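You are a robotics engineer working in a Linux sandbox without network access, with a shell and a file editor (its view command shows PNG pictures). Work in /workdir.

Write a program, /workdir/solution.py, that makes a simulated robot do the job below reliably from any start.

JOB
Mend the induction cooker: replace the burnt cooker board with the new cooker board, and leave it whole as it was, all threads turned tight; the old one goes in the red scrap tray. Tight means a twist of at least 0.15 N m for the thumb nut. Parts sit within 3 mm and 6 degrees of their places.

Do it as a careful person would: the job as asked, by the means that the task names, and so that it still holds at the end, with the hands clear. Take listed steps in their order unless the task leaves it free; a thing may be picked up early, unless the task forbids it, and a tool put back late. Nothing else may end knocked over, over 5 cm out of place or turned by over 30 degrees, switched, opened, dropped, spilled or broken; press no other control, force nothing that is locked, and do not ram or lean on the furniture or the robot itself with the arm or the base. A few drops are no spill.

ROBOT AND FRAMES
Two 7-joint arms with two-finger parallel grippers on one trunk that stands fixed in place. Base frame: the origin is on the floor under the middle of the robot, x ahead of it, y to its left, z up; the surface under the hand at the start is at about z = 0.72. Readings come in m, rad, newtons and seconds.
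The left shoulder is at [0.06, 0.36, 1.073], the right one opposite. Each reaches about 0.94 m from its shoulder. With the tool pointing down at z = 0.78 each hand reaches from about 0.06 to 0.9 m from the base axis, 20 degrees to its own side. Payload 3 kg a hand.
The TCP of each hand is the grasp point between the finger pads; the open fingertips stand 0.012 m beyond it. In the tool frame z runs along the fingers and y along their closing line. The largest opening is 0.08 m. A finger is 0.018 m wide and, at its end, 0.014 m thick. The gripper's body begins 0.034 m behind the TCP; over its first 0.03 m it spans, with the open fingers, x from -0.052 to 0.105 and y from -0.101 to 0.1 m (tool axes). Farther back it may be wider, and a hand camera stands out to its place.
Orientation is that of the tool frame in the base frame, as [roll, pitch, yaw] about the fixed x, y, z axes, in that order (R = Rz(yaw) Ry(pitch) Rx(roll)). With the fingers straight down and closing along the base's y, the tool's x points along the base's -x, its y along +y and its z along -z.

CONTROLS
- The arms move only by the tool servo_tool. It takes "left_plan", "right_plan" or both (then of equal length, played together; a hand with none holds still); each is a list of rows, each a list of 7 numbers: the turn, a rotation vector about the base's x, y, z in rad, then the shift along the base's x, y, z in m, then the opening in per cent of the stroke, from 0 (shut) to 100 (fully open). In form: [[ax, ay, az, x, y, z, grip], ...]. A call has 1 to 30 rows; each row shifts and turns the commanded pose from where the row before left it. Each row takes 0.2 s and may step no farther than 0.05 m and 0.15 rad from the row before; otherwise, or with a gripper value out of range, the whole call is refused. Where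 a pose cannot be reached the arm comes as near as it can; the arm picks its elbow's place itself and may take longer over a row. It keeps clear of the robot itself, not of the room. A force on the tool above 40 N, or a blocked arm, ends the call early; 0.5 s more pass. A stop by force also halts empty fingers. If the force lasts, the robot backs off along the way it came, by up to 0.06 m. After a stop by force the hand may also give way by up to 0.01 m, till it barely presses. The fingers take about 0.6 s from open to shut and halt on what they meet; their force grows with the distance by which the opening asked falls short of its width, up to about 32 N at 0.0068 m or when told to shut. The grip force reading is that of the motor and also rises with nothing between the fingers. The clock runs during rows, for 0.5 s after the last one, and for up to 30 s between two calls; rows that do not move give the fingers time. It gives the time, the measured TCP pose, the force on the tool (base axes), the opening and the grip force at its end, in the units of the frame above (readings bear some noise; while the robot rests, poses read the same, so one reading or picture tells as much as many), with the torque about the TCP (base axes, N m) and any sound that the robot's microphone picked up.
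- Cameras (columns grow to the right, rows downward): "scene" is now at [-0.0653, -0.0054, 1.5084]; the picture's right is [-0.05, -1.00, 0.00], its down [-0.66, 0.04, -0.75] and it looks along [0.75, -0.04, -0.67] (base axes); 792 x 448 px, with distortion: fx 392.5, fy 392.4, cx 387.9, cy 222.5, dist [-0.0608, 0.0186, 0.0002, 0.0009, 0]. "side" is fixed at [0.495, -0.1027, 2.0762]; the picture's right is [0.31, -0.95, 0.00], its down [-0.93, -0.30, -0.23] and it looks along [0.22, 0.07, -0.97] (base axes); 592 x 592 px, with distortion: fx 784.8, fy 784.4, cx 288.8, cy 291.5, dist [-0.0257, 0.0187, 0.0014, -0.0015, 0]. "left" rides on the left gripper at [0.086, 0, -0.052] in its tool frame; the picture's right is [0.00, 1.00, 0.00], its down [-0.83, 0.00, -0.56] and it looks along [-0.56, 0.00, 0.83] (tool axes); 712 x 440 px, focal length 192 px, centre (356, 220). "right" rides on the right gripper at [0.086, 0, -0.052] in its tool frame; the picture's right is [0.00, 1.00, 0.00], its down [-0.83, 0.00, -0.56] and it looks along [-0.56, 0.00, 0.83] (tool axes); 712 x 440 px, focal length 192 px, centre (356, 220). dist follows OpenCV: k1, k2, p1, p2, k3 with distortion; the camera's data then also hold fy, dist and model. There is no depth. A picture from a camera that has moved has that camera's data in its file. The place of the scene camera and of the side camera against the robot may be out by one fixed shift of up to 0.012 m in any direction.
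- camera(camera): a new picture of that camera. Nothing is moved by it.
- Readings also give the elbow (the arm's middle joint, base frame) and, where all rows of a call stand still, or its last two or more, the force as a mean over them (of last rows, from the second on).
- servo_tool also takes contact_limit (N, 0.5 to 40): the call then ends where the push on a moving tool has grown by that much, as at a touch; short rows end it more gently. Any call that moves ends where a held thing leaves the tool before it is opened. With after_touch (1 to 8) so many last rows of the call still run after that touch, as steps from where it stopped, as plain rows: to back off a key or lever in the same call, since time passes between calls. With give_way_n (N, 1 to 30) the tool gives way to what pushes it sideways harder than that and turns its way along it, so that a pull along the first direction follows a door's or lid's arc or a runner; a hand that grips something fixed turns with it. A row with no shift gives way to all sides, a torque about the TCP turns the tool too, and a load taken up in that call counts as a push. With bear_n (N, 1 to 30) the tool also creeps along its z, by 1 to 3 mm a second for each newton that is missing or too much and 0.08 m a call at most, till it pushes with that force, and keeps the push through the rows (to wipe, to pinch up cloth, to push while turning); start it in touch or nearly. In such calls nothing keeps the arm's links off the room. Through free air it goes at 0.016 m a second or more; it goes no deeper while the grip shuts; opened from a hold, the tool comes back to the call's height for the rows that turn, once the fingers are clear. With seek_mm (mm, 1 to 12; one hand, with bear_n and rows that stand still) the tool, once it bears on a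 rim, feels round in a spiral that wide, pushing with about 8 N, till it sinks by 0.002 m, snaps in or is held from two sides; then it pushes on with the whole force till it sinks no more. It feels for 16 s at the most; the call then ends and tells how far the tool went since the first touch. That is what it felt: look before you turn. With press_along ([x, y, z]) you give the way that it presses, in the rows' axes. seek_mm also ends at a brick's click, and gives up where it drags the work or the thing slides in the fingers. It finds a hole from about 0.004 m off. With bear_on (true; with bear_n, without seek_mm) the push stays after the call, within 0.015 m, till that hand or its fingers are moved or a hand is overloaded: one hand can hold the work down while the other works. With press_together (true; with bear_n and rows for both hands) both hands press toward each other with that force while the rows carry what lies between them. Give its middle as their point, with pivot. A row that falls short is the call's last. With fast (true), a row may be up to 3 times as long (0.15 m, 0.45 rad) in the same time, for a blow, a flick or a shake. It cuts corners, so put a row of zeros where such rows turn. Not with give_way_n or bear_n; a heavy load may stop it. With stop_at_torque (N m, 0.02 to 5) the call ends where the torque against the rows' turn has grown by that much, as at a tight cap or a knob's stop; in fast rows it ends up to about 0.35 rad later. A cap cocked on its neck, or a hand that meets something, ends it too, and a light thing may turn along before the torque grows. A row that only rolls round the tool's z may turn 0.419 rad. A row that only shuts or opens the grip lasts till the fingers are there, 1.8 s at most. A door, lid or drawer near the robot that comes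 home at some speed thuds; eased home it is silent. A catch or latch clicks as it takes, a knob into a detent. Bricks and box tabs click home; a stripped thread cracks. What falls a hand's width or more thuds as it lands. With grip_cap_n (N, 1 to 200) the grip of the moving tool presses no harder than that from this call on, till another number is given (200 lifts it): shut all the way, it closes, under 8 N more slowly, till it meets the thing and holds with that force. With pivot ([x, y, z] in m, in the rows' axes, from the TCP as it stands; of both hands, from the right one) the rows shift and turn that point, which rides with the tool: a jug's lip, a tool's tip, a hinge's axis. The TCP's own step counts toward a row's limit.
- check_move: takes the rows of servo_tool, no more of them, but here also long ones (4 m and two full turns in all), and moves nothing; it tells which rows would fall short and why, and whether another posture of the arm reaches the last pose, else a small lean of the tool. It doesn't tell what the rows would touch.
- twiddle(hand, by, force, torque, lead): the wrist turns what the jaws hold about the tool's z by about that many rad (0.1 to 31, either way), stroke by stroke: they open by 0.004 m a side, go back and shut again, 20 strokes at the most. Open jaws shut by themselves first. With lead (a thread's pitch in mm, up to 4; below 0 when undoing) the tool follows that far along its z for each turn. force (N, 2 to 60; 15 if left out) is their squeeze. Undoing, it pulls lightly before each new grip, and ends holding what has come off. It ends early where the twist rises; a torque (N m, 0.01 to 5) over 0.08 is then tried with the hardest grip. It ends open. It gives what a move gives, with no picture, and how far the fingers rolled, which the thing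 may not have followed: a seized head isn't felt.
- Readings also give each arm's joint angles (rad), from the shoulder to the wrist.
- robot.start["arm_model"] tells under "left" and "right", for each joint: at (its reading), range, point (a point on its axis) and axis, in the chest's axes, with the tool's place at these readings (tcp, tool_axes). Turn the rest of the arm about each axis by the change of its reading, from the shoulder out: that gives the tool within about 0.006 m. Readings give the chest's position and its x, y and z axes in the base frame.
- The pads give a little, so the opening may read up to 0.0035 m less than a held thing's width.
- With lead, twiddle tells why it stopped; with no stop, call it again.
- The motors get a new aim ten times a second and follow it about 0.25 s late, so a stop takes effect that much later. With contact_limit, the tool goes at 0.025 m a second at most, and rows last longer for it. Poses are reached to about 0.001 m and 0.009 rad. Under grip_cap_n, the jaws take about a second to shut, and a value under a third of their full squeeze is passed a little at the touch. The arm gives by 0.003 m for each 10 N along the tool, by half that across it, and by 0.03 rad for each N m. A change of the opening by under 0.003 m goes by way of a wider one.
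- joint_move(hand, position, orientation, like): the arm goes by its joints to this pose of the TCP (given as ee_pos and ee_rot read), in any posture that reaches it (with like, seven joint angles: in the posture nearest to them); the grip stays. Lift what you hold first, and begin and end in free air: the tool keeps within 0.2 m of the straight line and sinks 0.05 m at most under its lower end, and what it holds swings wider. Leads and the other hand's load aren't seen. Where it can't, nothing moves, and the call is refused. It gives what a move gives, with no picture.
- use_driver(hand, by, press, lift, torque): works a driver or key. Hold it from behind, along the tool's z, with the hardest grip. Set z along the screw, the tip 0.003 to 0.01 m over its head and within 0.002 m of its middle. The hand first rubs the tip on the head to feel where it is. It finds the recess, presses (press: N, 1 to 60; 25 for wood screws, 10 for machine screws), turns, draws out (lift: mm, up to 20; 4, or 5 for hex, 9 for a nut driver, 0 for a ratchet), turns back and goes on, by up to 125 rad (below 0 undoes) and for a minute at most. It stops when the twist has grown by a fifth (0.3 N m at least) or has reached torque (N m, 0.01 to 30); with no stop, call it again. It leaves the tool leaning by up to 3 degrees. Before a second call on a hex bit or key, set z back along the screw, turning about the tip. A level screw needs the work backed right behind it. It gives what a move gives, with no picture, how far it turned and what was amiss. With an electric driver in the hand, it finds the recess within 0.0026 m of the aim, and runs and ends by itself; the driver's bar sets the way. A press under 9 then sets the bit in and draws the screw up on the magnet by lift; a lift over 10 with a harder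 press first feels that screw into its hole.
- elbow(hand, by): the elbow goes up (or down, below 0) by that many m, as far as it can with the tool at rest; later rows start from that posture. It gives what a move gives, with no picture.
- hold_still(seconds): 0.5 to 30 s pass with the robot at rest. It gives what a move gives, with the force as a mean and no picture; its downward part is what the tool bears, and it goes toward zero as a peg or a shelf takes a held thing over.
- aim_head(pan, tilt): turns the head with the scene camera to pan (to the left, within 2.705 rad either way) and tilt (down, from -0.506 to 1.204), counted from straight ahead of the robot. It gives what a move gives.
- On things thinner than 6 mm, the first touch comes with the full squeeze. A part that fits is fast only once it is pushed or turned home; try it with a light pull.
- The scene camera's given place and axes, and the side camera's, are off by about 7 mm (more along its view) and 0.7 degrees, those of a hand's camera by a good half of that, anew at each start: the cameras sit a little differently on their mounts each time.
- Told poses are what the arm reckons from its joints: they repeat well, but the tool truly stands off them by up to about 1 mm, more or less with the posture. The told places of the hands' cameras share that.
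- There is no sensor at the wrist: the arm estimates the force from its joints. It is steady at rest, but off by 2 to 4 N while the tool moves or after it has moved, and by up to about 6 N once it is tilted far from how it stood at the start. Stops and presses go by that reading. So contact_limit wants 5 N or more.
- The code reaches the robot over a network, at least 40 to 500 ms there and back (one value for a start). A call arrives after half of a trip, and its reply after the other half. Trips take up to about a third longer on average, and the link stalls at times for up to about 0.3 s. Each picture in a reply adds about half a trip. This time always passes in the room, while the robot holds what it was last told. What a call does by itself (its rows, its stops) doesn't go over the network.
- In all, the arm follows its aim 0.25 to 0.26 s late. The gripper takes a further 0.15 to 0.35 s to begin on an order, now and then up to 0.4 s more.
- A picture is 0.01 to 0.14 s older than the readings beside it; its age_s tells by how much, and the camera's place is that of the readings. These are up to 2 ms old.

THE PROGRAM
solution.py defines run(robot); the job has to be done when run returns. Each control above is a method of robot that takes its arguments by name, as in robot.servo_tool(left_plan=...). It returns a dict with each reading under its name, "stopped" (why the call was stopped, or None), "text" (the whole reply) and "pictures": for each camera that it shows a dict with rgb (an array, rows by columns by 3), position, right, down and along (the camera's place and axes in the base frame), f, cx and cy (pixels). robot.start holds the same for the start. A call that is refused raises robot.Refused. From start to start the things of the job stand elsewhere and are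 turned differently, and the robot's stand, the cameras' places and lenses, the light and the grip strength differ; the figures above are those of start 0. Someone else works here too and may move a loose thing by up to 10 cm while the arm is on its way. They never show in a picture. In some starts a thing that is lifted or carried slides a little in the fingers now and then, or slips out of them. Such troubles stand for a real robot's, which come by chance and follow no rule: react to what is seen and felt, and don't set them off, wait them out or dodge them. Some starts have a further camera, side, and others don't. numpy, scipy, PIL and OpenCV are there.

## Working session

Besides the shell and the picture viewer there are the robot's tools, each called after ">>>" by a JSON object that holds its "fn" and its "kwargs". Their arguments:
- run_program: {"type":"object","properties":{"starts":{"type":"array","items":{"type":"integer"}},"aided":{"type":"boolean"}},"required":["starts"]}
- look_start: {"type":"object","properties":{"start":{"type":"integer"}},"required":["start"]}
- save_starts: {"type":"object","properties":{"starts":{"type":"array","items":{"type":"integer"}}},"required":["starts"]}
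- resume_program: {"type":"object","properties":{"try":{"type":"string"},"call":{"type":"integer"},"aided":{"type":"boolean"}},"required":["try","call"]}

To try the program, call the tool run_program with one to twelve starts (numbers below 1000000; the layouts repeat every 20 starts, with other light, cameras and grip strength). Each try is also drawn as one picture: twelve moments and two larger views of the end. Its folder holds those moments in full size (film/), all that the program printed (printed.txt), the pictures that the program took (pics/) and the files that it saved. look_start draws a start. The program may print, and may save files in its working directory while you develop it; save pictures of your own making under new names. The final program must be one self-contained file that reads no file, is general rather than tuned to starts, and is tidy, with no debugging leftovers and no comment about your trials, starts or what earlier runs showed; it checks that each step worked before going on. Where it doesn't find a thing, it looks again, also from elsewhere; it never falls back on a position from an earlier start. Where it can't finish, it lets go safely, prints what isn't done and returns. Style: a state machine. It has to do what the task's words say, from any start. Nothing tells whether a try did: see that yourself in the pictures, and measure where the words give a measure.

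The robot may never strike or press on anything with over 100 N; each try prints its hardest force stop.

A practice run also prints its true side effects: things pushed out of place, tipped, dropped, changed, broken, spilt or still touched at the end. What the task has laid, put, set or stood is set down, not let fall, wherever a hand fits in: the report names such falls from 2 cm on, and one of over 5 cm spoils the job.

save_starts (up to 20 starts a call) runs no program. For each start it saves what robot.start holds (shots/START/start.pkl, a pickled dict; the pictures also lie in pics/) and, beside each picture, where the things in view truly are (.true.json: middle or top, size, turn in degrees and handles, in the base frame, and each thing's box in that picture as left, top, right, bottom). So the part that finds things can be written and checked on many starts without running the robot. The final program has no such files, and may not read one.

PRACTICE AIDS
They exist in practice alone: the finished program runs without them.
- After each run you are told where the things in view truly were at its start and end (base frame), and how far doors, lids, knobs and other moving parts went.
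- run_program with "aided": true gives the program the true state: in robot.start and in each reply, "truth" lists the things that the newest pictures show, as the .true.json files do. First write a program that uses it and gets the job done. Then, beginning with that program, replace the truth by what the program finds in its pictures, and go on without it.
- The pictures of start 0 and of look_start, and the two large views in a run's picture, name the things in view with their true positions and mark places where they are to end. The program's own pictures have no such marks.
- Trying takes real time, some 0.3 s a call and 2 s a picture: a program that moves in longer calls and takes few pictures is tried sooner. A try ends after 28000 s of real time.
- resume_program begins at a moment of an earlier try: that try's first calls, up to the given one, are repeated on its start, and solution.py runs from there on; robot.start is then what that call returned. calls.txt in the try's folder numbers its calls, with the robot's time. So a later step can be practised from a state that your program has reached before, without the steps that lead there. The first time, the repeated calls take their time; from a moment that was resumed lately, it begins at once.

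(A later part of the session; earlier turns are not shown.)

```bash
cd /workdir && cat src/g_job.py
```

```text
# --------------------------------------------------------------- workplace

SWEEP = ((0.76, 0.28), (0.76, -0.28), (0.72, 0.0), (0.6, 0.3), (0.6, -0.3), (0.72, 0.4), (0.72, -0.4))
TABLE_SPAN = (-0.46, 0.6)  # to the right and the left of the cooker, where parts may be laid


class Workplace:
    """What is known of the things on the table, and how to look for them."""

    def __init__(self, robot):
        self.arms = Arm(robot, "right"), Arm(robot, "left")
        self.parts = []
        self.cooker = Cooker(self.parts, "cooker", cooker_shape(), is_copper)
        self.tray = Tray(self.parts, "tray", tray_shape(), is_red)
        self.board = Board(self.parts, "new board", board_shape(GREEN), is_green, BOARD_SEAT)
        self.burnt = Board(self.parts, "burnt board", board_shape(BROWN), is_brown, BOARD_SEAT)
        self.coil = Coil(self.parts, "coil", coil_shape(), is_copper, COIL_SEAT)
        self.nuts = [Nut(self.parts, f"{which} thumb nut", nut_shape(), is_brass, seat)
                     for which, seat in zip(("right", "front", "left"), NUT_SEATS)]

    def engage(self, arm):
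        for other in self.arms:
            if other is not arm:
                other.park()
        return arm

    def arm_for(self, *points):
        """The arm that is nearer to the points, with the other one out of the way."""
        return self.engage(min(self.arms, key=lambda arm: max(gap(p, arm.shoulder) for p in points) + 0.03 * arm.side))

    def seat(self, part):
        return self.cooker.pose @ level(*part.seat)

    def is_over_cooker(self, part, margin=0.0):
        return np.all(np.abs(carry(inverse(self.cooker.pose), part.place)[:2]) < COOKER_HALF + margin)

    def move_cooker(self, pose):
        """Notes a new pose of the cooker; all that is in it goes along."""
        pose = level(*pose[:3, 3], heading(pose))
        for part in self.parts[2:]:
            if part.pose is not None and part.status is not Status.HELD and self.is_over_cooker(part):
                part.pose = pose @ inverse(self.cooker.pose) @ part.pose
        self.cooker.pose = pose

    def sees(self, part, views, anywhere=False):
        """Takes the pose of a part from the pictures, if they show it."""
        before = part.pose
        seen = part.is_known and part.track(views[-1])
        seen = seen or anywhere and part.find(views, LIKELY if len(views) > 1 else SURE)
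        if seen and part is self.cooker:
            part.pose, after = before, part.pose
            self.move_cooker(after)
        return seen

    def check_cooker(self, view):
        if not self.sees(self.cooker, [view]):
            raise Setback("the cooker is not where it was")

    def status_by_place(self, part):
        if part.seat is None:
            return Status.LOOSE
        if part.fits_seat(inverse(self.seat(part)) @ part.pose):
            return Status.MOUNTED
        if part is self.burnt and gap(part.place, self.tray.place) < 0.04 and part.place[2] < TABLE + 9 * MM:
            return Status.SCRAPPED
        return Status.STRAY if self.is_over_cooker(part, 0.7 * part.radius) else Status.LOOSE

    def out_of_reach(self, part, why):
        """The setback for a part that cannot be had. With a nut, the coil may be to blame."""
        buried = part in self.nuts and self.is_over_cooker(part, 0.03) and self.is_over_cooker(self.coil)
        part.status = Status.BURIED if buried else Status.LOST
        return Setback(f"the {part.name} {why}")

    def locate(self, arm, part):
        """Looks for a part at its last place and then all over the table, each time from three sides."""
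        places = [(np.array([x, y * arm.side]), TRAVEL_Z + 0.05) for x, y in SWEEP]
        if part.pose is not None:
            places = [(part.place, TRAVEL_Z)] + sorted(places, key=lambda place: gap(place[0], part.place))
        for point, z in places:
            viewer = arm if arm.load or arm.reaches(point, 0.1) and point[1] * arm.side > -0.25 else self.arm_for(point)
            views = []
            for twist in (0.0, 1.6, -1.2):
                views.append(self.engage(viewer).look_from(point, z, twist))
                if self.sees(part, views, anywhere=True):
                    if part.seat is not None and self.is_over_cooker(part):
                        self.check_cooker(views[-1])
                    part.status = self.status_by_place(part)
                    self.engage(arm)
                    return
                part.status = Status.LOST
        raise self.out_of_reach(part, "is not to be seen")

    def first_sight(self):
        """Finds the cooker as a whole, before the cameras' mounts are known."""
        whole = Cooker([], "cooker", whole_shape(), is_copper)
        whole.spread = ANY_WAY
        for point in sorted(SWEEP, key=lambda point: abs(point[1])):
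            for twist in (0.0, 1.6):
                if whole.find([self.arm_for(point).look_from(np.array(point), TRAVEL_Z + 0.07, twist)], LIKELY + 0.1):
                    return level(*whole.place[:2], TABLE, heading(whole.pose))
        raise Setback("the cooker is not to be seen")

    def calibrate(self, arm, rough):
        """Finds how the hand camera sits on its mount, from views all round the cooker; tells the cooker's pose."""
        shape = whole_shape()
        views = [self.engage(arm).look_from(rough[:3, 3] + (-0.03, aside * arm.side, 0), TRAVEL_Z, twist)
                 for aside, twist in ((0.11, 0.0), (0, -1.2), (0, 0.0), (0, 1.2), (0, 2.4))]

        def place(values):
            mount = nudged(np.eye(4), values[:6])
            return [(view, view.told @ mount, shape, nudged(rough, values[6:]), ()) for view in views]

        spread = [4 * MM] * 3 + [0.005] * 3 + [10 * MM, 10 * MM, 0, 0, 0, 0.05]
        values, counts = adjust(place, spread, (12, 10, 8, 6, 4, 3, 2, 2, 1.5))
        if np.any(counts[:, 1] < LIKELY * counts[:, 0]):
            raise Setback(f"the views of the {arm.name} camera do not agree")
        arm.mount = nudged(np.eye(4), values[:6])
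        return nudged(rough, values[6:])

    def free_spot(self, arm, part, avoid=()):
        """The nearest bare place beside the cooker that has room for the part, or as nearly so as there is."""
        room = max(part.radius + 8 * MM, 0.04)
        for other in part.neighbours:
            arm.bare &= ~other.footprint(other.pose)
        lack = np.maximum(room - CELL * cv2.distanceTransform(np.uint8(arm.bare), cv2.DIST_L2, 5), 0)
        usable = (lack < 0.3 * room) & (np.linalg.norm(GRID - arm.shoulder, axis=2) < REACH - 0.03)
        x, y, _ = np.moveaxis(carry(inverse(self.cooker.pose), np.insert(GRID, 2, TABLE, axis=2)), 2, 0)
        usable &= (y * arm.side > COOKER_HALF[1] + max(room, 0.09)) & (y > TABLE_SPAN[0]) & (y < TABLE_SPAN[1])
        for point in avoid:
            usable &= np.linalg.norm(GRID - point[:2], axis=2) > 0.04
        if not usable.any():
            raise Setback(f"there is no room to lay the {part.name} down")
        return GRID[usable][(np.abs(y) + 2 * np.abs(x + 0.03) + 30 * lack)[usable].argmin()]


# ---------------------------------------------------------------- handling

CARRY_Z = TABLE + 65 * MM  # underside of a carried part, clear of all on the cooker
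JAW_ROOM = 14 * MM
PITCH = 1 * MM
ADVANCE = PITCH * STROKE / math.tau
TIGHT = 0.24  # N m, with a margin over the 0.15 asked for


class Handling(Workplace):
    """Picking up, laying down, inserting and screwing, each checked by sight or by feel."""

    def grip_for(self, arm, part, goal=None):
        """A tool pose, width and opening to pick a part with, and to put it at the goal, if one is given."""
        def strain(hold):
            return max(1.0, *(arm.strain(pose @ hold) for pose in (part.pose, goal) if pose is not None))

        grips = [(part.pose @ hold, part.width) for hold in sorted(part.holds(), key=strain)
                 if strain(hold) < EASY_TWIST and tilt(part.pose) < 0.65]
        if goal is None:
            grips += [(tool, width) for tool, width in part.makeshift_holds() if arm.strain(tool) < EASY_TWIST]
        elif not arm.reaches(part.place, 15 * MM):
            return None
        for room in (JAW_ROOM, JAW_ROOM / 2):
            for tool, width in grips:
                tool = pose_of(arm.aim_for(tool))
                if part.has_room(tool, width, width + room):
                    return tool, width, width + room
        return None

    def pick(self, arm, part, grip):
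        """Takes a part that was just seen, after a last look from right above it."""
        if grip is None:
            raise self.out_of_reach(part, "lies where the fingers cannot get at it")
        tool, width, opening = grip
        hold = inverse(part.pose) @ tool
        height = max(26 * MM, TABLE + 76 * MM - tool[2, 3] if part.status is Status.STRAY else 0.0)
        arm.travel(arm.aim_for(tool @ level(0, 0, -height)), opening=opening)
        view = arm.look()
        if not self.sees(part, [view]):
            part.status = Status.LOST
            raise Setback(f"the {part.name} is not where it was")
        above, grasp = (arm.steered(view, part.pose @ hold @ level(0, 0, z)) for z in (4 * MM - height, 0))
        arm.play(arm.rows(above))
        arm.descend(grasp)
        arm.set_jaws(0)
        if abs(arm.width - width) > 3 * MM:
            part.status = Status.LOST
            raise Setback(f"the fingers missed the {part.name}")
        self.lift(arm, part)

    def lift(self, arm, part):
        arm.take(part)
        arm.rise(15 * MM, pace=2 * MM)
        self.check_hold(arm)

    def check_hold(self, arm, strictly=False):
        """Measures how the held part lies in the fingers; returns the picture."""
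        part, view = arm.load, arm.look()
        if not arm.is_holding:
            raise Setback(f"the {part.name} has slipped out of the fingers")
        if part.track_in_hand(view):
            part.in_hand = inverse(view.tool) @ part.pose
        elif strictly:
            raise Setback(f"the {part.name} does not lie in the fingers as it should")
        return view

    def bring(self, arm, goal):
        """Carries the held part to above the goal."""
        part = arm.load
        above = arm.aim_for(raised(goal, CARRY_Z - part.underside(goal)) @ inverse(part.in_hand))
        arm.travel(above, max(above[2], arm.aim[2] + CARRY_Z - part.underside(part.pose)), pace=0.025)

    def rest_height(self, arm, goal):
        """Lowers the held part till it touches; tells how far above the goal it is then."""
        arm.touch_down(arm.load.place[2] - goal[2, 3] + 5 * MM)
        return arm.load.place[2] - goal[2, 3]

    def release(self, arm, status):
        opening = arm.load_width + JAW_ROOM
        arm.give_up_load(status)
        arm.set_jaws(opening)
        arm.rise(30 * MM, pace=6 * MM)

    def set_down(self, arm, goal):
        """Puts the held part on a flat place and looks how it lies there."""
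        part = arm.load
        self.bring(arm, goal)
        self.check_hold(arm)
        aim = arm.aim_for(raised(goal, 6 * MM) @ inverse(part.in_hand))
        sag = part.radius * tilt(inverse(goal) @ pose_of(aim) @ part.in_hand)
        aim[2] += sag
        arm.play(arm.rows(np.r_[aim[:2], arm.aim[2], aim[3:]]))
        arm.descend(aim)
        if self.rest_height(arm, goal) > 5 * MM + sag:
            raise Setback(f"something is in the way of the {part.name}")
        self.release(arm, Status.LOOSE if tilt(goal) < 0.1 else Status.LOST)
        part.pose = level(*part.place[:2], goal[2, 3], heading(part.pose))
        self.locate(arm, part)

    def lay_down(self, arm, avoid=()):
        """Lays the held part on a free spot, turned so that it can be picked for its seat."""
        part = arm.load
        spot = self.free_spot(arm, part, avoid)
        wanted = min(part.holds(), key=lambda hold: max(1.0, arm.strain(self.seat(part) @ hold)))

        def trouble(yaw):
            place = level(*spot, TABLE, yaw)
            tool = place @ part.lying() @ inverse(part.in_hand)
            cramped = not part.has_room(raised(tool, 2 * MM), arm.load_width, arm.load_width + JAW_ROOM)
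            cramped += min(1.0, np.sum(part.footprint(place, 4 * MM) & ~arm.bare) / 60)
            return max(1.0, arm.strain(tool), arm.strain(place @ wanted)) + 0.05 * abs(yaw) + cramped

        self.set_down(arm, level(*spot, TABLE, min(np.radians(range(-180, 180, 15)), key=trouble)) @ part.lying())

    def lay_aside(self, arm, part):
        arm.look_over_table()
        if part.place[2] < TABLE + 3 * MM:
            arm.bare |= part.footprint(part.pose, 25 * MM)
        self.free_spot(arm, part)
        self.locate(arm, part)
        self.pick(arm, part, self.grip_for(arm, part))
        self.lay_down(arm)

    def fetch(self, part):
        """Picks a part for its seat and returns the arm. One that lies badly is only laid down anew."""
        arm = self.arm_for(part.place, self.seat(part)[:3, 3])
        self.locate(arm, self.cooker)
        self.locate(arm, part)
        grip = self.grip_for(arm, part, self.seat(part))
        if grip is None:
            return self.lay_aside(arm, part)
        self.pick(arm, part, grip)
        return arm

    def line_up(self, arm, height):
        """Steers the held part, by sight, to a height straight above its seat."""
        part = arm.load
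        rim = part.radius * np.array([(1, 0, 0), (0, 1, 0), (-1, 0, 0), (0, -1, 0)])
        for step in range(6):
            view = self.check_hold(arm, strictly=True)
            self.check_cooker(view)
            target = raised(self.seat(part), height)
            if part in self.nuts:
                target = level(*target[:3, 3], heading(part.pose))
            miss = carry(target, rim) - carry(part.pose, rim)
            if np.linalg.norm(miss[:, :2], axis=1).max() < (0.35 + 0.1 * step) * MM and np.abs(miss).max() < 1.5 * MM:
                return
            aim = arm.steered(view, target @ inverse(part.in_hand))
            if arm.aim[2] - aim[2] > 3 * MM:
                arm.play(arm.rows(np.r_[aim[:2], arm.aim[2], aim[3:]], pace=0.01))
            arm.descend(aim)

    def insert(self, arm, entry):
        """Lowers the held part onto its pins or studs, whose tips are just under `entry`."""
        part = arm.load
        self.bring(arm, self.seat(part))
        for _ in range(5):
            self.line_up(arm, entry)
            height = self.rest_height(arm, self.seat(part))
            if height < 2 * MM:
                self.release(arm, Status.STRAY)
                return self.locate(arm, part)
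            arm.rise(entry - height, pace=2 * MM)
        raise Setback(f"the {part.name} does not go into its seat")

    def slide_cooker(self, arm, distance):
        """Moves the cooker along its own length by the front wall."""
        grasp = arm.aim_for(self.cooker.pose @ pose_of((*FRONT_WALL[:2], 35.5 * MM, -arm.side * math.pi / 2, 0, 0)))
        arm.travel(grasp + np.r_[UP * 20 * MM, 0, 0, 0], opening=18 * MM)
        arm.descend(grasp)
        arm.set_jaws(0)
        if not 1 * MM < arm.width < 6 * MM:
            raise Setback("the fingers missed the cooker's wall")
        along, lift = np.r_[self.cooker.pose[:3, 0], 0, 0, 0], np.r_[UP * 3 * MM, 0, 0, 0]
        start, overshoot = arm.pose[:3, 3], math.copysign(2 * MM, distance)
        with suppress(Setback):  # the caller measures how far it went
            arm.play(arm.rows(grasp + lift, pace=MM) + arm.rows(grasp + lift + (distance + overshoot) * along, pace=4 * MM)
                     + arm.rows(grasp + distance * along, pace=MM), contact_limit=25)
        self.move_cooker(level(*(arm.pose[:3, 3] - start)[:2], 0) @ self.cooker.pose)
        arm.set_jaws(18 * MM)
        arm.rise(20 * MM, pace=5 * MM)

    def centre_on(self, arm, nut, height=0.0):
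        """Looks at a nut on its stud, centres the open jaws on it and tells how far it is undone."""
        view = arm.look()
        self.check_cooker(view)
        seat = self.seat(nut)
        nut.pose = raised(seat, np.clip(nut.place[2] - seat[2, 3], 0, 7 * MM))
        nut.accept(nut.best_fit([view], [nut.pose, seat, raised(seat, 3 * MM), raised(seat, 6 * MM)], ALONG_AXIS))
        grasp = np.r_[nut.place + UP * (nut.grip_height + height), arm.aim[3], 0, 0]
        arm.descend(np.r_[arm.steered(view, pose_of(grasp))[:3], grasp[3:]])
        return nut.place[2] - seat[2, 3]

    def approach_nut(self, arm, nut, yaw):
        """Brings the open jaws around a nut on its stud; tells how far it is undone."""
        self.locate(arm, self.cooker)
        arm.travel(np.r_[nut.place + UP * (nut.grip_height + 18 * MM), yaw, 0, 0], opening=nut.width + 9 * MM)
        self.centre_on(arm, nut, 18 * MM)
        arm.descend(arm.changed(-18 * MM))
        return self.centre_on(arm, nut)

    def stroke(self, arm, nut, advance, yaw, **limits):
        """Grips a nut and turns it to the yaw along its thread; tells whether it resisted."""
        resisted = arm.play(arm.rows(opening=0) + arm.rows(arm.changed(advance, yaw), turn=0.3 if limits else 0.41), **limits)
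        nut.pose = raised(nut.pose, advance)
        if arm.width < 0.6 * nut.width:
            nut.status = Status.LOST
            raise Setback(f"the {nut.name} is not on its stud")
        return resisted

    def screw_off(self, arm, nut):
        start, end = arm.stroke_yaws(nut.place)
        undone = self.approach_nut(arm, nut, start)
        nut.status = Status.MOUNTED
        for count in range(0 if undone > 5 * MM else 1, 20):  # one that may be off already is first only tried
            advance, yaw = (ADVANCE, end) if count else (0.0, start)
            self.stroke(arm, nut, advance, yaw)
            undone += advance
            if undone > 3 * MM and arm.comes_free():
                nut.pose = level(*arm.pose[:3, 3] - UP * nut.grip_height, yaw)
                return self.lift(arm, nut)
            arm.regrip(start)
            if count % 3 == 0:
                undone = self.centre_on(arm, nut)
        raise Setback(f"the {nut.name} does not come off")

    def start_thread(self, arm, nut):
        """Sets the held nut on its stud and turns it till the thread has taken."""
        place = self.seat(nut)[:3, 3]
        end, start = arm.stroke_yaws(place)
        self.bring(arm, level(*place, start + heading(nut.pose) - arm.measured[3]))
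        for _ in range(4):
            self.line_up(arm, 11 * MM)
            self.rest_height(arm, self.seat(nut))
            arm.play(arm.rows(arm.changed(-ADVANCE, end), turn=0.3), stop_at_torque=0.3)
            if not arm.comes_free():
                self.release(arm, Status.MOUNTED)
                nut.pose = raised(self.seat(nut), 5.5 * MM)
                return
            arm.play(arm.rows(arm.changed(3 * MM)) + arm.rows(arm.changed(0.0, start), turn=0.3))
        raise Setback(f"the {nut.name} does not take on its thread")

    def screw_down(self, arm, nut):
        """Turns a nut till it is felt to be tight, if it can be; tells how far it is undone then."""
        end, start = arm.stroke_yaws(nut.place)
        undone, resisted, tried = self.approach_nut(arm, nut, start), False, False
        lowest = self.seat(nut)[2, 3] + nut.grip_height
        for count in range(1, 19):
            if count % 3 == 0 or resisted or undone < 0.5 * MM:
                undone = self.centre_on(arm, nut)
            z = arm.measured[2]
            if undone < (0.8 * MM if resisted or tried else 0.25 * MM):
                tried = True
                if arm.felt_twist() > TIGHT:
                    nut.status = Status.TIGHT
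                    break
            resisted = self.stroke(arm, nut, -ADVANCE, end, stop_at_torque=0.25)
            undone -= ADVANCE
            arm.regrip(start, max(z - ADVANCE, lowest) - arm.measured[2])
        arm.set_jaws(nut.width + JAW_ROOM)
        arm.rise(30 * MM, pace=6 * MM)
        return undone

    def let_go(self, arm):
        """Leaves a hand empty and clear: what it still holds is laid down."""
        tried = []
        while arm.load:
            arm.play(arm.rows())
            if not arm.is_holding or not arm.comes_free():
                arm.give_up_load(Status.LOST)
            elif len(tried) < 3:
                tried.append(arm.load.place)
                with suppress(Setback):
                    self.lay_down(arm, tried)
            else:
                self.rest_height(arm, level(0, 0, TABLE))
                self.release(arm, Status.LOST)
        if arm.aim[2] < TRAVEL_Z - MM:
            arm.set_jaws(max(arm.opening, arm.width + 8 * MM))
            arm.rise(TRAVEL_Z - arm.aim[2], pace=0.01)


# --------------------------------------------------------------------- job

VISITS = 8  # to one state for one part


class State(Enum):
    SURVEY = "survey the {}"
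    FIND = "find the {}"
    DRAW_NEAR = "draw the {} within reach"
    RETRIEVE = "take the fallen {} out of the cooker"
    UNSCREW = "unscrew the {}"
    LIFT_OUT = "lift out the {}"
    SCRAP = "put the {} in the tray"
    SEAT = "put the {} in its seat"
    SCREW_ON = "set the {} on its thread"
    TIGHTEN = "turn the {} tight"
    PUT_BACK = "slide the {} back to its place"


class Job(Handling):
    """The state machine. After each state, the next is the first step that is still open."""

    def __init__(self, robot):
        super().__init__(robot)
        self.troubles = Setback, robot.Refused
        self.visits = Counter()
        self.drawn = 0.0  # how far the robot has pulled the cooker from its place

    def too_far(self):
        """By how much the board's seat is beyond the reach of one of the arms."""
        x, y, _ = self.seat(self.board)[:3, 3]
        return x - min(arm.shoulder[0] + math.sqrt((REACH - 6 * MM) ** 2 - (y - arm.shoulder[1]) ** 2) for arm in self.arms)

    def open_steps(self):
        """The states that are still to go through, each with its part, in their order."""
        def having(parts, *statuses):
            return [part for part in parts if part.status in statuses]

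        surveyed = self.cooker.pose is not None
        to_open = not self.board.is_mounted or having(self.nuts, Status.BURIED)
        to_tighten = [nut for nut in self.nuts[::-1] if to_open or nut.status is not Status.TIGHT]
        lost = having(self.parts, Status.LOST, Status.BURIED if self.coil.status is Status.LOOSE else None)
        steps = [(State.FIND, part) for part in lost] if surveyed else [(State.SURVEY, self.cooker)]
        if surveyed and not self.visits[State.PUT_BACK, self.cooker] and to_tighten and self.too_far() > 8 * MM:
            steps.append((State.DRAW_NEAR, self.cooker))
        steps += [(State.RETRIEVE, nut) for nut in having(self.nuts, Status.STRAY)]
        if to_open:
            steps += [(State.UNSCREW, nut) for nut in self.nuts if nut.is_mounted]
            steps += [(State.LIFT_OUT, coil) for coil in having([self.coil], Status.MOUNTED, Status.STRAY)]
        if self.burnt.status is not Status.SCRAPPED:
            steps.append((State.SCRAP, self.burnt))
        if not self.board.is_mounted:
            steps.append((State.SEAT, self.board))
        if to_open or not self.coil.is_mounted:
            steps.append((State.SEAT, self.coil))
        for nut in to_tighten:
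            steps += [(State.SCREW_ON, nut)] * (not nut.is_mounted) + [(State.TIGHTEN, nut)]
        if abs(self.drawn) > 6 * MM:
            steps.append((State.PUT_BACK, self.cooker))
        return steps

    def next_step(self):
        """A nut that does not get tight is passed over. Any other dead end leaves only the tidying up."""
        blocked = False
        for state, part in self.open_steps():
            if self.visits[state, part] >= VISITS:
                blocked |= state is not State.TIGHTEN
            elif not blocked or state is State.PUT_BACK:
                return state, part
        return None

    def survey(self, cooker):
        for arm in self.arms:
            arm.park()
        pose = self.first_sight()
        for arm in self.arms:
            pose = self.calibrate(arm, pose)
            arm.look_over_table()
        cooker.pose, cooker.status = pose, Status.LOOSE
        for part in (self.burnt, self.coil, *self.nuts):
            part.pose, part.status = self.seat(part), Status.MOUNTED

    def find(self, part):
        self.locate(self.arms[1] if part.pose is None else self.arm_for(part.place), part)

    def slide(self, distance):
        """Slides the cooker by distance(), as seen afresh, and notes how far it really went."""
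        arm = self.arm_for(self.cooker.place)
        self.locate(arm, self.cooker)
        before = self.cooker.pose
        self.slide_cooker(arm, distance())
        self.locate(arm, self.cooker)
        self.drawn -= carry(inverse(before), self.cooker.place)[0]

    def draw_near(self, _):
        self.slide(lambda: -self.too_far())

    def retrieve(self, nut):
        self.lay_aside(self.arm_for(nut.place), nut)

    def unscrew(self, nut):
        arm = self.arm_for(nut.place)
        arm.look_over_table()
        self.free_spot(arm, nut)
        self.screw_off(arm, nut)
        self.lay_down(arm)

    def lift_out(self, coil):
        arms = sorted(self.arms, key=lambda arm: gap(self.tray.place, arm.shoulder))
        self.lay_aside(self.engage(arms[self.visits[State.LIFT_OUT, coil] // 4 % 2]), coil)

    def in_tray(self, arm):
        """The pose for the burnt board: along the tray, in its middle or a little nearer."""
        middle = self.tray.place[:2]
        nearer = arm.within_reach(middle) - middle
        nearer *= min(1.0, 15 * MM / (np.linalg.norm(nearer) + 1e-9))
        goals = [level(*(middle + nearer), TABLE + 4 * MM, heading(self.tray.pose) + turn) for turn in (0, math.pi)]
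        return min(goals, key=lambda goal: arm.strain(goal @ inverse(arm.load.in_hand)))

    def scrap(self, burnt):
        arm = self.arm_for(self.tray.place)
        self.locate(arm, self.tray)
        self.locate(arm, burnt)
        self.pick(arm, burnt, self.grip_for(arm, burnt))
        self.bring(arm, self.in_tray(arm))
        if not self.sees(self.tray, [self.check_hold(arm)]):
            self.locate(arm, self.tray)
        self.set_down(arm, self.in_tray(arm))
        self.locate(arm, self.tray)
        burnt.status = self.status_by_place(burnt)

    def seat_part(self, part):
        arm = self.fetch(part)
        if arm:
            self.insert(arm, part.entry)

    def screw_on(self, nut):
        arm = self.fetch(nut)
        if arm:
            self.start_thread(arm, nut)

    def tighten(self, nut):
        undone = self.screw_down(self.arm_for(nut.place), nut)
        if nut.status is not Status.TIGHT:
            if undone > 1.0 * MM:
                self.unscrew(nut)
            raise Setback(f"the {nut.name} does not get tight")

    def put_back(self, _):
        self.slide(lambda: self.drawn)

    def clear_hands(self):
        for arm in self.arms * 3:
            with suppress(*self.troubles):
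                self.let_go(arm)

    def run(self):
        actions = {State.SURVEY: self.survey, State.FIND: self.find, State.DRAW_NEAR: self.draw_near,
                   State.RETRIEVE: self.retrieve, State.UNSCREW: self.unscrew, State.LIFT_OUT: self.lift_out,
                   State.SCRAP: self.scrap, State.SEAT: self.seat_part, State.SCREW_ON: self.screw_on,
                   State.TIGHTEN: self.tighten, State.PUT_BACK: self.put_back}
        for state, part in iter(self.next_step, None):
            self.visits[state, part] += 1
            try:
                actions[state](part)
            except self.troubles as trouble:
                print(f"While trying to {state.value.format(part.name)}: {trouble}")
                self.clear_hands()
        self.clear_hands()
        for arm in self.arms:
            with suppress(*self.troubles):
                arm.park()
        undone = [state.value.format(part.name) for state, part in self.open_steps()]
        print("Not done: " + "; ".join(undone) if undone else "The cooker is mended.")


def run(robot):
    Job(robot).run()
```

```bash
cd /workdir && cat src/e_part.py
```

```text
# ------------------------------------------------------------------- parts

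TABLE = 0.72
TABLE_TOP = np.insert(GRID[::4, ::4].reshape(-1, 2), 2, TABLE, axis=1)
LIKELY, SURE = 0.5, 0.72  # shares of a part's visible edges that are found
ANY_WAY = (10 * MM, 10 * MM, 10 * MM, 0.1, 0.1, 0.1)  # how far a pose may be off
ON_TABLE = (10 * MM, 10 * MM, 0.5 * MM, 0.002, 0.002, 0.1)
ALONG_AXIS = (0.2 * MM, 0.2 * MM, 5 * MM, 0, 0, 0)


def is_copper(r, g, b):
    return (r > 1.5 * g) & (g > 1.15 * b)


def is_green(r, g, b):
    return (g > 1.25 * r) & (g > 1.25 * b)


def is_red(r, g, b):
    return (r > 1.65 * g) & (b > 0.87 * g)


def is_brown(r, g, b):
    return (r > 0.95 * g) & (r < 1.8 * g) & (g > 1.4 * b)


def is_brass(r, g, b):
    return is_brown(r, g, b) & (r < 1.55 * g)


class Status(Enum):
    LOST = "has to be looked for"
    BURIED = "cannot be got at while the coil is in"
    STRAY = "lies on the cooker, but not in its seat"
    LOOSE = "lies apart"
    HELD = "is in a hand"
    MOUNTED = "is in its seat"
    TIGHT = "is screwed down"
    SCRAPPED = "lies in the tray"


class Part:
    """A thing of the job: how it looks, how it is gripped and where it was last seen."""

    spread, likely = ANY_WAY, LIKELY
    look_alikes = (math.pi,)  # turns after which it looks much the same

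    def __init__(self, parts, name, shape, has_colour, seat=None):
        self.parts, self.name, self.shape, self.has_colour, self.seat = parts, name, shape, has_colour, seat
        self.status, self.pose, self.in_hand = Status.LOST, None, None
        parts.append(self)

    @property
    def place(self):
        return self.pose[:3, 3]

    @property
    def is_mounted(self):
        return self.status in (Status.MOUNTED, Status.TIGHT)

    @property
    def is_known(self):
        return self.status not in (Status.LOST, Status.BURIED)

    @property
    def neighbours(self):
        return [part for part in self.parts if part is not self and part.is_known]

    @property
    def others(self):
        return [(part.shape, part.pose) for part in self.neighbours]

    def underside(self, pose):
        return carry(pose, self.shape.edges[:, :3])[:, 2].min()

    def footprint(self, pose, margin=0.0):
        """Which points of GRID are under the part, or within the margin of it."""
        cells = (carry(pose, self.shape.edges[:, :3])[:, :2] - GRID[0, 0]) / CELL
        outline, mask = cv2.convexHull(np.int32(cells[:, ::-1])), np.zeros(GRID.shape[:2], np.uint8)
        cv2.fillConvexPoly(mask, outline, 1)
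        return cv2.polylines(mask, [outline], True, 1, 1 + 2 * round(margin / CELL)) > 0

    def may_be(self, pose, views):
        """False where a part of the same kind is known to be."""
        return not any(type(part) is type(self) and np.linalg.norm(part.place - pose[:3, 3]) < self.radius
                       for part in self.neighbours)

    def best_fit(self, views, guesses, spread=None, best=(None, 0.0)):
        """The pose, refined from one of the guesses, with the greatest share of edges; and that share."""
        fits = [refine(views, self.shape, guess, spread or self.spread, self.others) for guess in guesses]
        return max([best] + [fit for fit in fits if self.may_be(fit[0], views)], key=lambda fit: fit[1])

    def accept(self, fit, least=LIKELY):
        if fit[1] > least:
            self.pose = fit[0]
        return fit[1] > least

    def guesses_near(self, views, pose):
        poses = [nudged(pose, (0, 0, dz * self.spread[2], 0, 0, yaw))
                 for dz in (-0.6, 0, 0.6) for yaw in (-0.1, -0.05, 0, 0.05, 0.1)]
        return search(views, self.shape, poses, square(12 * MM, 1.5 * MM), 1.5 * MM, self.others)[:2]

    def track(self, view):
        """Takes the pose from a picture, near the last one; tells whether the part was recognised."""
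        fit = self.best_fit([view], [self.pose] + [level(*self.place, heading(self.pose))] * (0.02 < tilt(self.pose) < 0.2))
        if fit[1] < SURE:
            fit = self.best_fit([view], self.guesses_near([view], self.pose), best=fit)
        return self.accept(fit, self.likely)

    def track_in_hand(self, view):
        self.pose = view.tool @ self.in_hand
        return self.track(view)

    def level_poses(self, view):
        """Rough poses: around the last place, then at patches of the part's colour."""
        heights = TABLE + (np.array([5, 35]) * MM if self.spread is ANY_WAY else np.zeros(1))
        areas = [] if self.pose is None else [((*self.place[:2], heights[0]), 0.11)]
        areas += [((x, y, z), 0.048) for z in heights for x, y in view.patches(self.has_colour, z + 12 * MM)[:4]]
        for point, radius in areas:
            poses = [level(*point, yaw) for yaw in np.radians(range(-180, 180, 8))]
            yield from search([view], self.shape, poses, square(radius, 6 * MM), 6 * MM, self.others)[:2]

    def tilted_poses(self, views, pose):
        """Rough poses for a part that has come to rest on the edge of something."""
        leans = [(x, y) for x, y, _ in square(0.6, 0.15) if math.hypot(x, y) < 0.62]
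        poses = [frame(rotation((*lean, 0)), (*pose[:2, 3], TABLE)) @ level(0, 0, 0, heading(pose) + yaw)
                 for lean in leans for yaw in (-0.12, 0, 0.12)]
        shifts = np.vstack([square(24 * MM, 4 * MM) + UP * z * MM for z in range(5, 55, 8)])
        return search(views, self.shape, poses, shifts, 4 * MM, self.others)[:4]

    def find(self, views, least):
        """Looks for the part all over the pictures; tells whether it was recognised."""
        def improved(best, rough_poses):
            for rough in rough_poses:
                best = self.best_fit(views, self.guesses_near(views, rough), best=best)
                if best[1] > SURE:
                    break
            return best

        best = improved((None, 0.0), self.level_poses(views[-1]))
        for rough in (best[0], self.pose):
            if rough is not None and best[1] < SURE and self.spread is ANY_WAY and len(views) > 1:
                best = improved(best, self.tilted_poses(views, rough))
        if best[0] is not None:
            leans = square(0.1, 0.1) if self.spread is ANY_WAY else ()
            best = self.best_fit(views, [best[0] @ turned(lean) for lean in leans], best=best)
            best = self.best_fit(views, [best[0] @ turned(UP * yaw) for yaw in self.look_alikes], best=best)
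        return self.accept(best, least)

    def fits_seat(self, error):
        """Whether a pose, given in the frame of the seat, is that of a mounted part."""
        return np.linalg.norm(error[:3, 3]) < 2.5 * MM and np.linalg.norm(rotation_vector(error[:3, :3])) < 0.035

    def holds(self):
        """The poses of the tool, in the part's frame, with which the part can be put in its seat."""
        return [pose_of((0, 0, self.grip_height, turn, 0, 0)) for turn in self.grip_turns]

    def makeshift_holds(self):
        """Tool poses and widths that serve only to lay the part down anew."""
        return []

    def has_room(self, tool, width, opening):
        points = np.vstack([TABLE_TOP] + [carry(pose, shape.tops) for shape, pose in self.others])
        return not hand_meets(carry(inverse(tool), points), width, opening)

    def lying(self):
        """How the held part can be laid on a level plane through the origin."""
        return np.eye(4)


class Cooker(Part):
    radius, spread = 0.18, ON_TABLE
    look_alikes = (math.pi / 2, math.pi, -math.pi / 2)


class Tray(Part):
    radius, spread = 0.125, ON_TABLE


class Coil(Part):
    radius, width, grip_height = 0.11, 25.5 * MM, 21.5 * MM
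    grip_turns = (0.0, math.pi / 2, -math.pi / 2, math.pi)
    look_alikes = np.radians(range(60, 360, 60))
    entry = 17 * MM


class Board(Part):
    radius, width, grip_height = 0.085, 40 * MM, 20 * MM
    grip_turns = (math.pi / 2, -math.pi / 2)
    entry = 14 * MM

    def may_be(self, pose, views):
        """The two boards are told apart by their colour."""
        green = max(view.share_of(is_green, carry(pose, square(45 * MM, 9 * MM))) for view in views) > 0.1
        return green == (self.has_colour is is_green) and super().may_be(pose, views)


class Nut(Part):
    radius, width, grip_height = 0.011, 21 * MM, 16.5 * MM
    grip_turns = np.radians(range(0, 360, 15))
    middle, thickness = UP * 10 * MM, 14.5 * MM
    pitches = np.radians([-24, 45])  # of the tool, with which the hand stays off the table

    @property
    def spread(self):
        lean = 0.05 if tilt(self.pose) > 0.01 else 0
        return 10 * MM, 10 * MM, 0.5 * MM, lean, lean, lean

    @property
    def likely(self):
        """On its side, it shows fewer of its edges."""
        return LIKELY - 0.1 * (tilt(self.pose) > 0.5)

    def may_be(self, pose, views):
        """False where it does not look like brass, or would be inside something else."""
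        brass = [view.share_of(is_brass, carry(pose, self.middle + square(6 * MM, 3 * MM))) > 0.25 for view in views]
        points = carry(pose, self.shape.edges[:, :3])
        inside = points[:, 2] < TABLE - 2 * MM
        for shape, other in self.others:
            inside |= shape.hides(carry(inverse(other), points), UP)
        return (len(views) == 1 or sum(brass) > 1) and inside.mean() < 0.2

    def guesses_near(self, views, pose):
        return search(views, self.shape, [pose], square(12 * MM, MM), MM, self.others)

    def track_in_hand(self, view):
        """The fingers centre it between them; it can only slide down."""
        pose = view.tool @ level(0, -carry(self.in_hand, UP * self.thickness / 2)[1], 0) @ self.in_hand
        return self.accept(self.best_fit([view], [raised(pose, -dz * MM) for dz in (0, 3, 6)], ALONG_AXIS))

    def brass_lumps(self, views):
        """Points that several views show in brass, the nearest to the last place first."""
        heights = TABLE + np.arange(7, 65, 6) * MM
        both = [np.float32(sum(view.cells(is_brass, z) for view in views) > 1) for z in heights]
        lumps = np.array([cv2.GaussianBlur(cells, (0, 0), 2.5) - 0.5 * cv2.GaussianBlur(cells, (0, 0), 7) for cells in both])
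        peaks = np.argwhere((lumps > 0.2) & (lumps == ndimage.maximum_filter(lumps, (3, 11, 11))))
        points = [np.r_[GRID[row, column], heights[layer]] for layer, row, column in peaks]
        return sorted(points, key=lambda point: gap(point, self.place))[:16]

    def find(self, views, least):
        """It may lie any way up, and it is too small to be placed from one picture."""
        attitudes = [rotation(UP * yaw) @ rotation((0, angle, 0)) for angle in np.radians([0, 25, 52, 90, 125, 155, 180])
                     for yaw in np.linspace(0, math.tau, 1 + int(15 * math.sin(angle)), endpoint=False)]
        shifts = np.vstack([square(8 * MM, 2 * MM) + UP * dz * MM for dz in (-6, -3, 0, 3, 6)])
        best = None, 0.0
        for point in self.brass_lumps(views):
            poses = [frame(axes, point - axes @ self.middle) for axes in attitudes]
            best = self.best_fit(views, search(views, self.shape, poses, shifts, 1.5 * MM, self.others)[:5], ANY_WAY, best)
            if best[1] > SURE:
                break
        if best[1] > LIKELY and tilt(best[0]) < 0.15:
            best = self.best_fit(views, [level(*best[0][:3, 3])], (*ANY_WAY[:3], 0, 0, 0))
        return self.accept(best, least + 0.05)

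    def fits_seat(self, error):
        return math.hypot(*error[:2, 3]) < 3 * MM and -2 * MM < error[2, 3] < 9 * MM and tilt(error) < 0.2

    def makeshift_holds(self):
        """By the rim, so that pitching the tool will right it; failing that, by the two faces."""
        axis, middle = self.pose[:3, 2], carry(self.pose, self.middle)
        yaw, flat = math.atan2(-axis[1], -axis[0]), abs(axis[2]) > 0.9
        rim = self.grip_turns if flat else (0, math.pi)
        ways = [(turn, max(self.pitches[0], -tilt(self.pose)), self.width) for turn in (rim if flat else (0,))]
        ways += [(turn, 0, self.width) for turn in rim]
        if abs(axis[2]) < 0.2:
            middle = carry(self.pose, UP * 9 * MM)
            ways += [(turn, 0, self.thickness) for turn in (math.pi / 2, -math.pi / 2)]
        return [(pose_of((*middle, yaw + turn, 0, 0)) @ turned((0, pitch, 0)) @ level(aside * MM, 0, -back * MM), width)
                for turn, pitch, width in ways
                for aside in (0, -3, 3, -6, 6) for back in ((6.5, 9, 12) if flat else (6.5, 9))]

    def lying(self):
        """As nearly upright as the hand can lay it, and leaning, if at all, toward -x."""
        x, _, z = self.in_hand[:3, 2]
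        pitch = np.clip(math.atan2(x, -z) * math.hypot(x, z), *self.pitches)
        pose = frame(FINGERS_DOWN @ rotation((0, pitch, 0)) @ self.in_hand[:3, :3], (0, 0, 0))
        if tilt(pose) < 0.03:
            return np.eye(4)
        return level(0, 0, -self.underside(pose), -math.atan2(-pose[1, 2], -pose[0, 2])) @ pose
```

```bash
cd /workdir && cat src/a_geometry.py src/b_shape.py src/c_parts.py
```

```text
import math
from collections import Counter
from contextlib import suppress
from enum import Enum
from functools import cached_property

import cv2
import numpy as np
from scipy import ndimage
from scipy.spatial.transform import Rotation

MM = 0.001
UP = np.array([0.0, 0.0, 1.0])
FINGERS_DOWN = np.diag([-1.0, 1.0, -1.0])


# ---------------------------------------------------------------- geometry

def rotation(vector):
    return cv2.Rodrigues(np.asarray(vector, float))[0]


def rotation_vector(matrix):
    return Rotation.from_matrix(matrix).as_rotvec()


def wrap(angle):
    return (angle + math.pi) % math.tau - math.pi


def frame(axes, origin):
    pose = np.eye(4)
    pose[:3, :3], pose[:3, 3] = axes, origin
    return pose


def level(x, y, z, yaw=0.0):
    return frame(rotation(UP * yaw), (x, y, z))


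def nudged(pose, step):
    """The pose after a shift (first three numbers) and a turn about its own origin (last three)."""
    return frame(rotation(step[3:6]) @ pose[:3, :3], pose[:3, 3] + step[:3])


def turned(vector):
    return frame(rotation(vector), (0, 0, 0))


def inverse(pose):
    return frame(pose[:3, :3].T, -pose[:3, :3].T @ pose[:3, 3])


def carry(pose, points):
    return np.asarray(points, float) @ pose[:3, :3].T + pose[:3, 3]


def heading(pose):
    return math.atan2(pose[1, 0] - pose[0, 1], pose[0, 0] + pose[1, 1])


def tilt(pose):
    return math.acos(np.clip(pose[2, 2], -1, 1))


def raised(pose, height):
    return level(0, 0, height) @ pose


def pose_of(aim):
    """The tool pose of an aim: x, y, z, a yaw that is not wrapped, and a lean about x and y."""
    return frame(rotation((aim[4], aim[5], 0)) @ rotation(UP * aim[3]) @ FINGERS_DOWN, aim[:3])


def aim_of(pose, near_yaw):
    axis = np.cross(-UP, pose[:3, 2])
    lean = axis / np.sinc(math.asin(min(1.0, np.linalg.norm(axis))) / math.pi)
    yaw = heading(rotation(-lean) @ pose[:3, :3] @ FINGERS_DOWN)
    return np.r_[pose[:3, 3], near_yaw + wrap(yaw - near_yaw), lean[:2]]


def gap(a, b):
    """Distance between two points, seen from above."""
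    return math.hypot(a[0] - b[0], a[1] - b[1])


# ------------------------------------------------------------- part shapes

BRASS = np.zeros(3)  # brass on the inner side, and any other shade on the outer
BRIGHT = np.array([0.33, 0.34, 0.33])
DARK = -BRIGHT
YELLOW = np.array([0.5, 0.5, -1.0])
GREEN = np.array([-0.6, 1.0, -0.4])
RED = np.array([1.0, -0.6, -0.4])
COPPER = np.array([1.0, 0.0, -1.0])
BROWN = np.array([-0.5, 0.9, -1.0])


def excess(inner, outer, colour):
    """How much more of each edge's colour there is on its inner side than on its outer."""
    brass = np.clip(((inner[..., 1] + 4.0) / (inner[..., 2] + 4.0) - 1.15) / 0.15, 0, 1)
    return np.where(colour.any(-1), ((inner - outer) * colour).sum(-1), 0.6 * brass * np.linalg.norm(inner - outer, axis=-1))


class Shape:
    """The edges by which a part is recognised and the blocks that it is made of.

    Sizes are given in mm. An edge's colour is what its inner side has more of.
    """

    def __init__(self):
        self.edges = np.zeros((0, 15))
        self.boxes, self.cylinders = [], []

    def add(self, points, along, outward, colour, drop=0.0):
        """Edge points; where the face below them is in view, the edge lies `drop` lower."""
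        points = np.asarray(points, float) * MM
        columns = (points, points - UP * drop * MM, along, outward, colour)
        self.edges = np.vstack([self.edges, np.hstack([np.broadcast_to(c, points.shape) for c in columns])])

    def line(self, start, end, outward, colour, drop=0.0, step=4.0):
        start, span = np.array(start, float), np.subtract(end, start)
        length = np.linalg.norm(span)
        count = max(1, round(length / step))
        self.add(start + np.outer(np.arange(count) + 0.5, span / count), span / length, outward, colour, drop)

    def circle(self, x, y, z, radius, colour, drop=0.0, step=4.0, arc=(0, 360), hole=False):
        count = max(2, round(radius * math.radians(arc[1] - arc[0]) / step))
        angles = np.radians(arc[0] + (np.arange(count) + 0.5) * (arc[1] - arc[0]) / count)
        radial = np.column_stack([np.cos(angles), np.sin(angles), np.zeros(count)])
        self.add((x, y, z) + radius * radial, np.cross(UP, radial), -radial if hole else radial, colour, drop)

    def rectangle(self, xs, ys, z, colour, drop=0.0, step=4.0, corner=1.0):
        for x, y, sign in zip(xs, ys, (-1, 1)):
            self.line((x, ys[0] + corner, z), (x, ys[1] - corner, z), (sign, 0, 0), colour, drop, step)
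            self.line((xs[0] + corner, y, z), (xs[1] - corner, y, z), (0, sign, 0), colour, drop, step)

    def box(self, xs, ys, zs):
        self.boxes.append(np.array([xs, ys, zs], float).T * MM)

    def cylinder(self, x, y, radius, zs):
        self.cylinders.append(np.array([x, y, radius, *zs], float) * MM)

    def include(self, other, offset):
        """Takes in another shape that stands `offset` metres from this one's origin."""
        self.edges = np.vstack([self.edges, other.edges + np.r_[offset, offset, np.zeros(9)]])
        self.boxes += [box + offset for box in other.boxes]
        self.cylinders += [cylinder + np.r_[offset[:2], 0, offset[2], offset[2]] for cylinder in other.cylinders]

    @cached_property
    def tops(self):
        """Points all over the tops of the blocks."""
        def spaced(low, high):
            return np.linspace(low, high, 2 + int((high - low) / (3 * MM)))

        points = [(x, y, high[2]) for low, high in self.boxes
                  for x in spaced(low[0], high[0]) for y in spaced(low[1], high[1])]
        points += [(x + ring * math.cos(angle), y + ring * math.sin(angle), top)
                   for x, y, radius, _, top in self.cylinders
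                   for ring in spaced(MM, radius) for angle in spaced(0, math.tau * ring) / ring]
        return np.array(points)

    def hides(self, points, eye):
        """Which of the points, in the part's frame, are behind one of its blocks."""
        ray = eye - points
        ray = np.where(np.abs(ray) < 1e-9, 1e-9, ray)
        nearest = 1.5 * MM / np.linalg.norm(ray, axis=1)
        hidden = np.zeros(len(points), bool)
        for box in self.boxes:
            spans = (box[:, None] - points) / ray
            hidden |= np.maximum(spans.min(0).max(1), nearest) < np.minimum(spans.max(0).min(1), 1.0)
        for x, y, radius, *zs in self.cylinders:
            spans = (np.array(zs)[:, None] - points[:, 2]) / ray[:, 2]
            enter, leave = np.maximum(spans.min(0), nearest), np.minimum(spans.max(0), 1.0)
            offset, flat = (x, y) - points[:, :2], ray[:, :2]
            closest = np.clip((offset * flat).sum(1) / (flat * flat).sum(1), enter, leave)
            hidden |= (enter < leave) & (np.linalg.norm(offset - closest[:, None] * flat, axis=1) < radius)
        return hidden


# All parts have x away from the robot and z up when they are in their places.
STUDS = np.array([(63.2, -79, 0), (-82.1, 0, 0), (63.2, 79, 0)]) * MM
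NUT_SEATS = STUDS + UP * 44 * MM
COIL_SEAT = np.array([12, 0, 38]) * MM
BOARD_SEAT = np.array([70, 0, 10]) * MM
COOKER_HALF = np.array([135, 120]) * MM
FRONT_WALL = np.array([-133.5, 0, 0]) * MM


def cooker_shape():
    shape = Shape()
    shape.rectangle((-135.3, 135.3), (-120.3, 120.3), 30, BRIGHT, step=8, corner=20)
    shape.rectangle((-132.2, 132.2), (-117.1, 117.1), 30, DARK, step=8, corner=17)
    for sign in (-1, 1):
        shape.box(sorted((sign * 132.6, sign * 134.6)), (-110, 110), (0, 29.5))
        shape.box((-125, 125), sorted((sign * 117.6, sign * 119.6)), (0, 29.5))
    shape.circle(-45.1, 60.1, 25.6, 40, DARK, drop=18.6, step=5)  # fan
    shape.circle(-45.1, 60.1, 25.1, 11.1, BRIGHT)
    shape.cylinder(-45.1, 60.1, 39, (7, 24.5))
    for y in -36.1 - 7.01 * np.arange(10):  # vent slots
        for sign in (-1, 1):
            shape.line((-45.1 + 25 * sign, y - 1, 7.1), (-45.1 + 25 * sign, y + 1, 7.1), (sign, 0, 0), DARK)
            shape.line((-66, y + 1.45 * sign, 7.1), (-24, y + 1.45 * sign, 7.1), (0, sign, 0), DARK, step=20)
    shape.rectangle((-126, -104.4), (-94.9, 94.9), 15.5, YELLOW, step=7)  # control strip
    shape.rectangle((-122.9, -109.5), (-18, 18), 21.3, DARK, drop=5.8)
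    shape.box((-122.4, -110), (-17.5, 17.5), (15, 20.8))
    shape.box((-125.5, -105), (-94.5, 94.5), (7, 15))
    for x, y, _ in STUDS / MM:
        shape.cylinder(x, y, 7, (0, 38))
        shape.cylinder(x, y, 2.5, (38, 51))
    return shape


def coil_shape():
    shape = Shape()
    shape.circle(0, 0, 7.2, 72.8, COPPER, step=8)
    shape.circle(0, 0, 4, 76.9, DARK, drop=2.7, step=8)
    for angle in np.radians(range(30, 360, 60)):  # spokes
        along, across = rotation(UP * angle).T[:2]
        for sign in (-1, 1):
            start = sign * 1.7 * across + 8.7 * UP
            shape.line(start + 24 * along, start + 68 * along, sign * across, -COPPER, drop=1.5, step=6)
    for x, y, _ in (STUDS - COIL_SEAT) / MM:  # lugs
        angle = math.atan2(y, x)
        along, across = rotation(UP * angle).T[:2]
        shape.circle(x, y, 6.2, 11, DARK, drop=5.3, step=2, arc=math.degrees(angle) + np.array([-120, 120]))
        shape.cylinder(x, y, 10.4, (1.5, 5.7))
        for sign in (-1, 1):
            start = sign * 8.6 * across + 6.2 * UP
            shape.line(start + 78 * along, start + 86 * along, sign * across, DARK, drop=5.3, step=3)
    for y in (-35, 35):  # ends of the leads
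        shape.cylinder(99, y, 4, (1, 4))
    for radius, top in ((76, 3.5), (72, 6.7), (13, 21)):
        shape.cylinder(0, 0, radius, (1.8, top))
    return shape


def nut_shape():
    shape = Shape()
    for z, radius in ((14.9, 11.3), (5.6, 11.3), (0.2, 7.3)):
        shape.circle(0, 0, z, radius, BRASS, step=2.5)
    for z in (15, 0):
        shape.circle(0, 0, z, 3.0, DARK, step=1)
    shape.cylinder(0, 0, 10.8, (6, 14.6))
    shape.cylinder(0, 0, 6.8, (0.4, 6))
    return shape


def board_shape(colour):
    shape = Shape()
    shape.rectangle((-50.3, 50.3), (-65.4, 65.4), 1.7, colour, corner=2)
    for x, y in ((22, -56.2), (-41.1, 56.2)):
        shape.circle(x, y, 1.7, 2.7, colour, step=2, hole=True)
    for x in 4.78 * np.arange(-4, 5):  # fins of the heat sink
        for sign in (-1, 1):
            shape.line((x + 1.1 * sign, -24, 24.2), (x + 1.1 * sign, 24, 24.2), (sign, 0, 0), BRIGHT, step=24)
            shape.line((x - 0.5, 25.4 * sign, 24.2), (x + 0.5, 25.4 * sign, 24.2), (0, sign, 0), BRIGHT)
    shape.box((-20, 20), (-26, 26), (0, 23.7))
    for xs, ys, top, tint in (((-31.2, -5.3), (-58.6, -45.9), 17.7, COPPER), ((10.6, 38.7), (43.1, 56.9), 22.5, DARK)):
        shape.rectangle(xs, ys, top, tint, drop=top - 1.7, step=3)  # block capacitors
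        shape.box(np.add(xs, (0.5, -0.5)), np.add(ys, (0.5, -0.5)), (0, top - 0.5))
    for x, y, radius, top in ((41, -35, 3, 28), (41, 35, 3, 28), (-12, 51, 11, 9), (-40, -37, 4, 12), (-40, -48, 4, 12)):
        shape.cylinder(x, y, radius, (0, top))
    return shape


def tray_shape():
    shape = Shape()
    shape.rectangle((-80, 80), (-100, 100), 22, RED, corner=15)
    for sign in (-1, 1):
        shape.box(sorted((sign * 77, sign * 79)), (-90, 90), (0, 21))
        shape.box((-70, 70), sorted((sign * 97, sign * 99)), (0, 21))
    return shape


def whole_shape():
    """The cooker with its coil and nuts in place."""
    shape = cooker_shape()
    shape.include(coil_shape(), COIL_SEAT)
    for seat in NUT_SEATS:
        shape.include(nut_shape(), seat)
    return shape


def hand_blocks(opening):
    """Corners of the convex blocks that cover the gripper, in the tool frame."""
    blocks = [[(x, y, z) for x in (-50, 25) for y in (-100, 100) for z in (-60, -37)]]
    for sign in (-1, 1):
        inner = opening / 2 / MM
        blocks.append([(x, sign * (inner + y), z) for x in (-8.5, 8.5) for y in (0.5, 14) for z in (-6, 10)])
        blocks.append([(x, sign * (inner + y), z) for x in (-9, 10)
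                       for y, z in ((9, -5), (14, -5), (16, -38), (31, -38), (31, -27))])
    return [np.array(block) * MM for block in blocks]


def hand_meets(points, width, opening):
    """Whether the hand, coming along its z and closing to the width, runs into points in its frame."""
    x, y, z = points.T / MM
    fingers = (np.abs(x) < 10.5) & (np.abs(y) > width / 2 / MM)
    fingers &= z < np.interp(np.abs(y) - opening / 2 / MM, (15.5, 16, 32, 33), (13, -4, -26, -1000))
    return np.any(fingers | (x > -53) & (x < 106) & (np.abs(y) < 102) & (z < -33))
```

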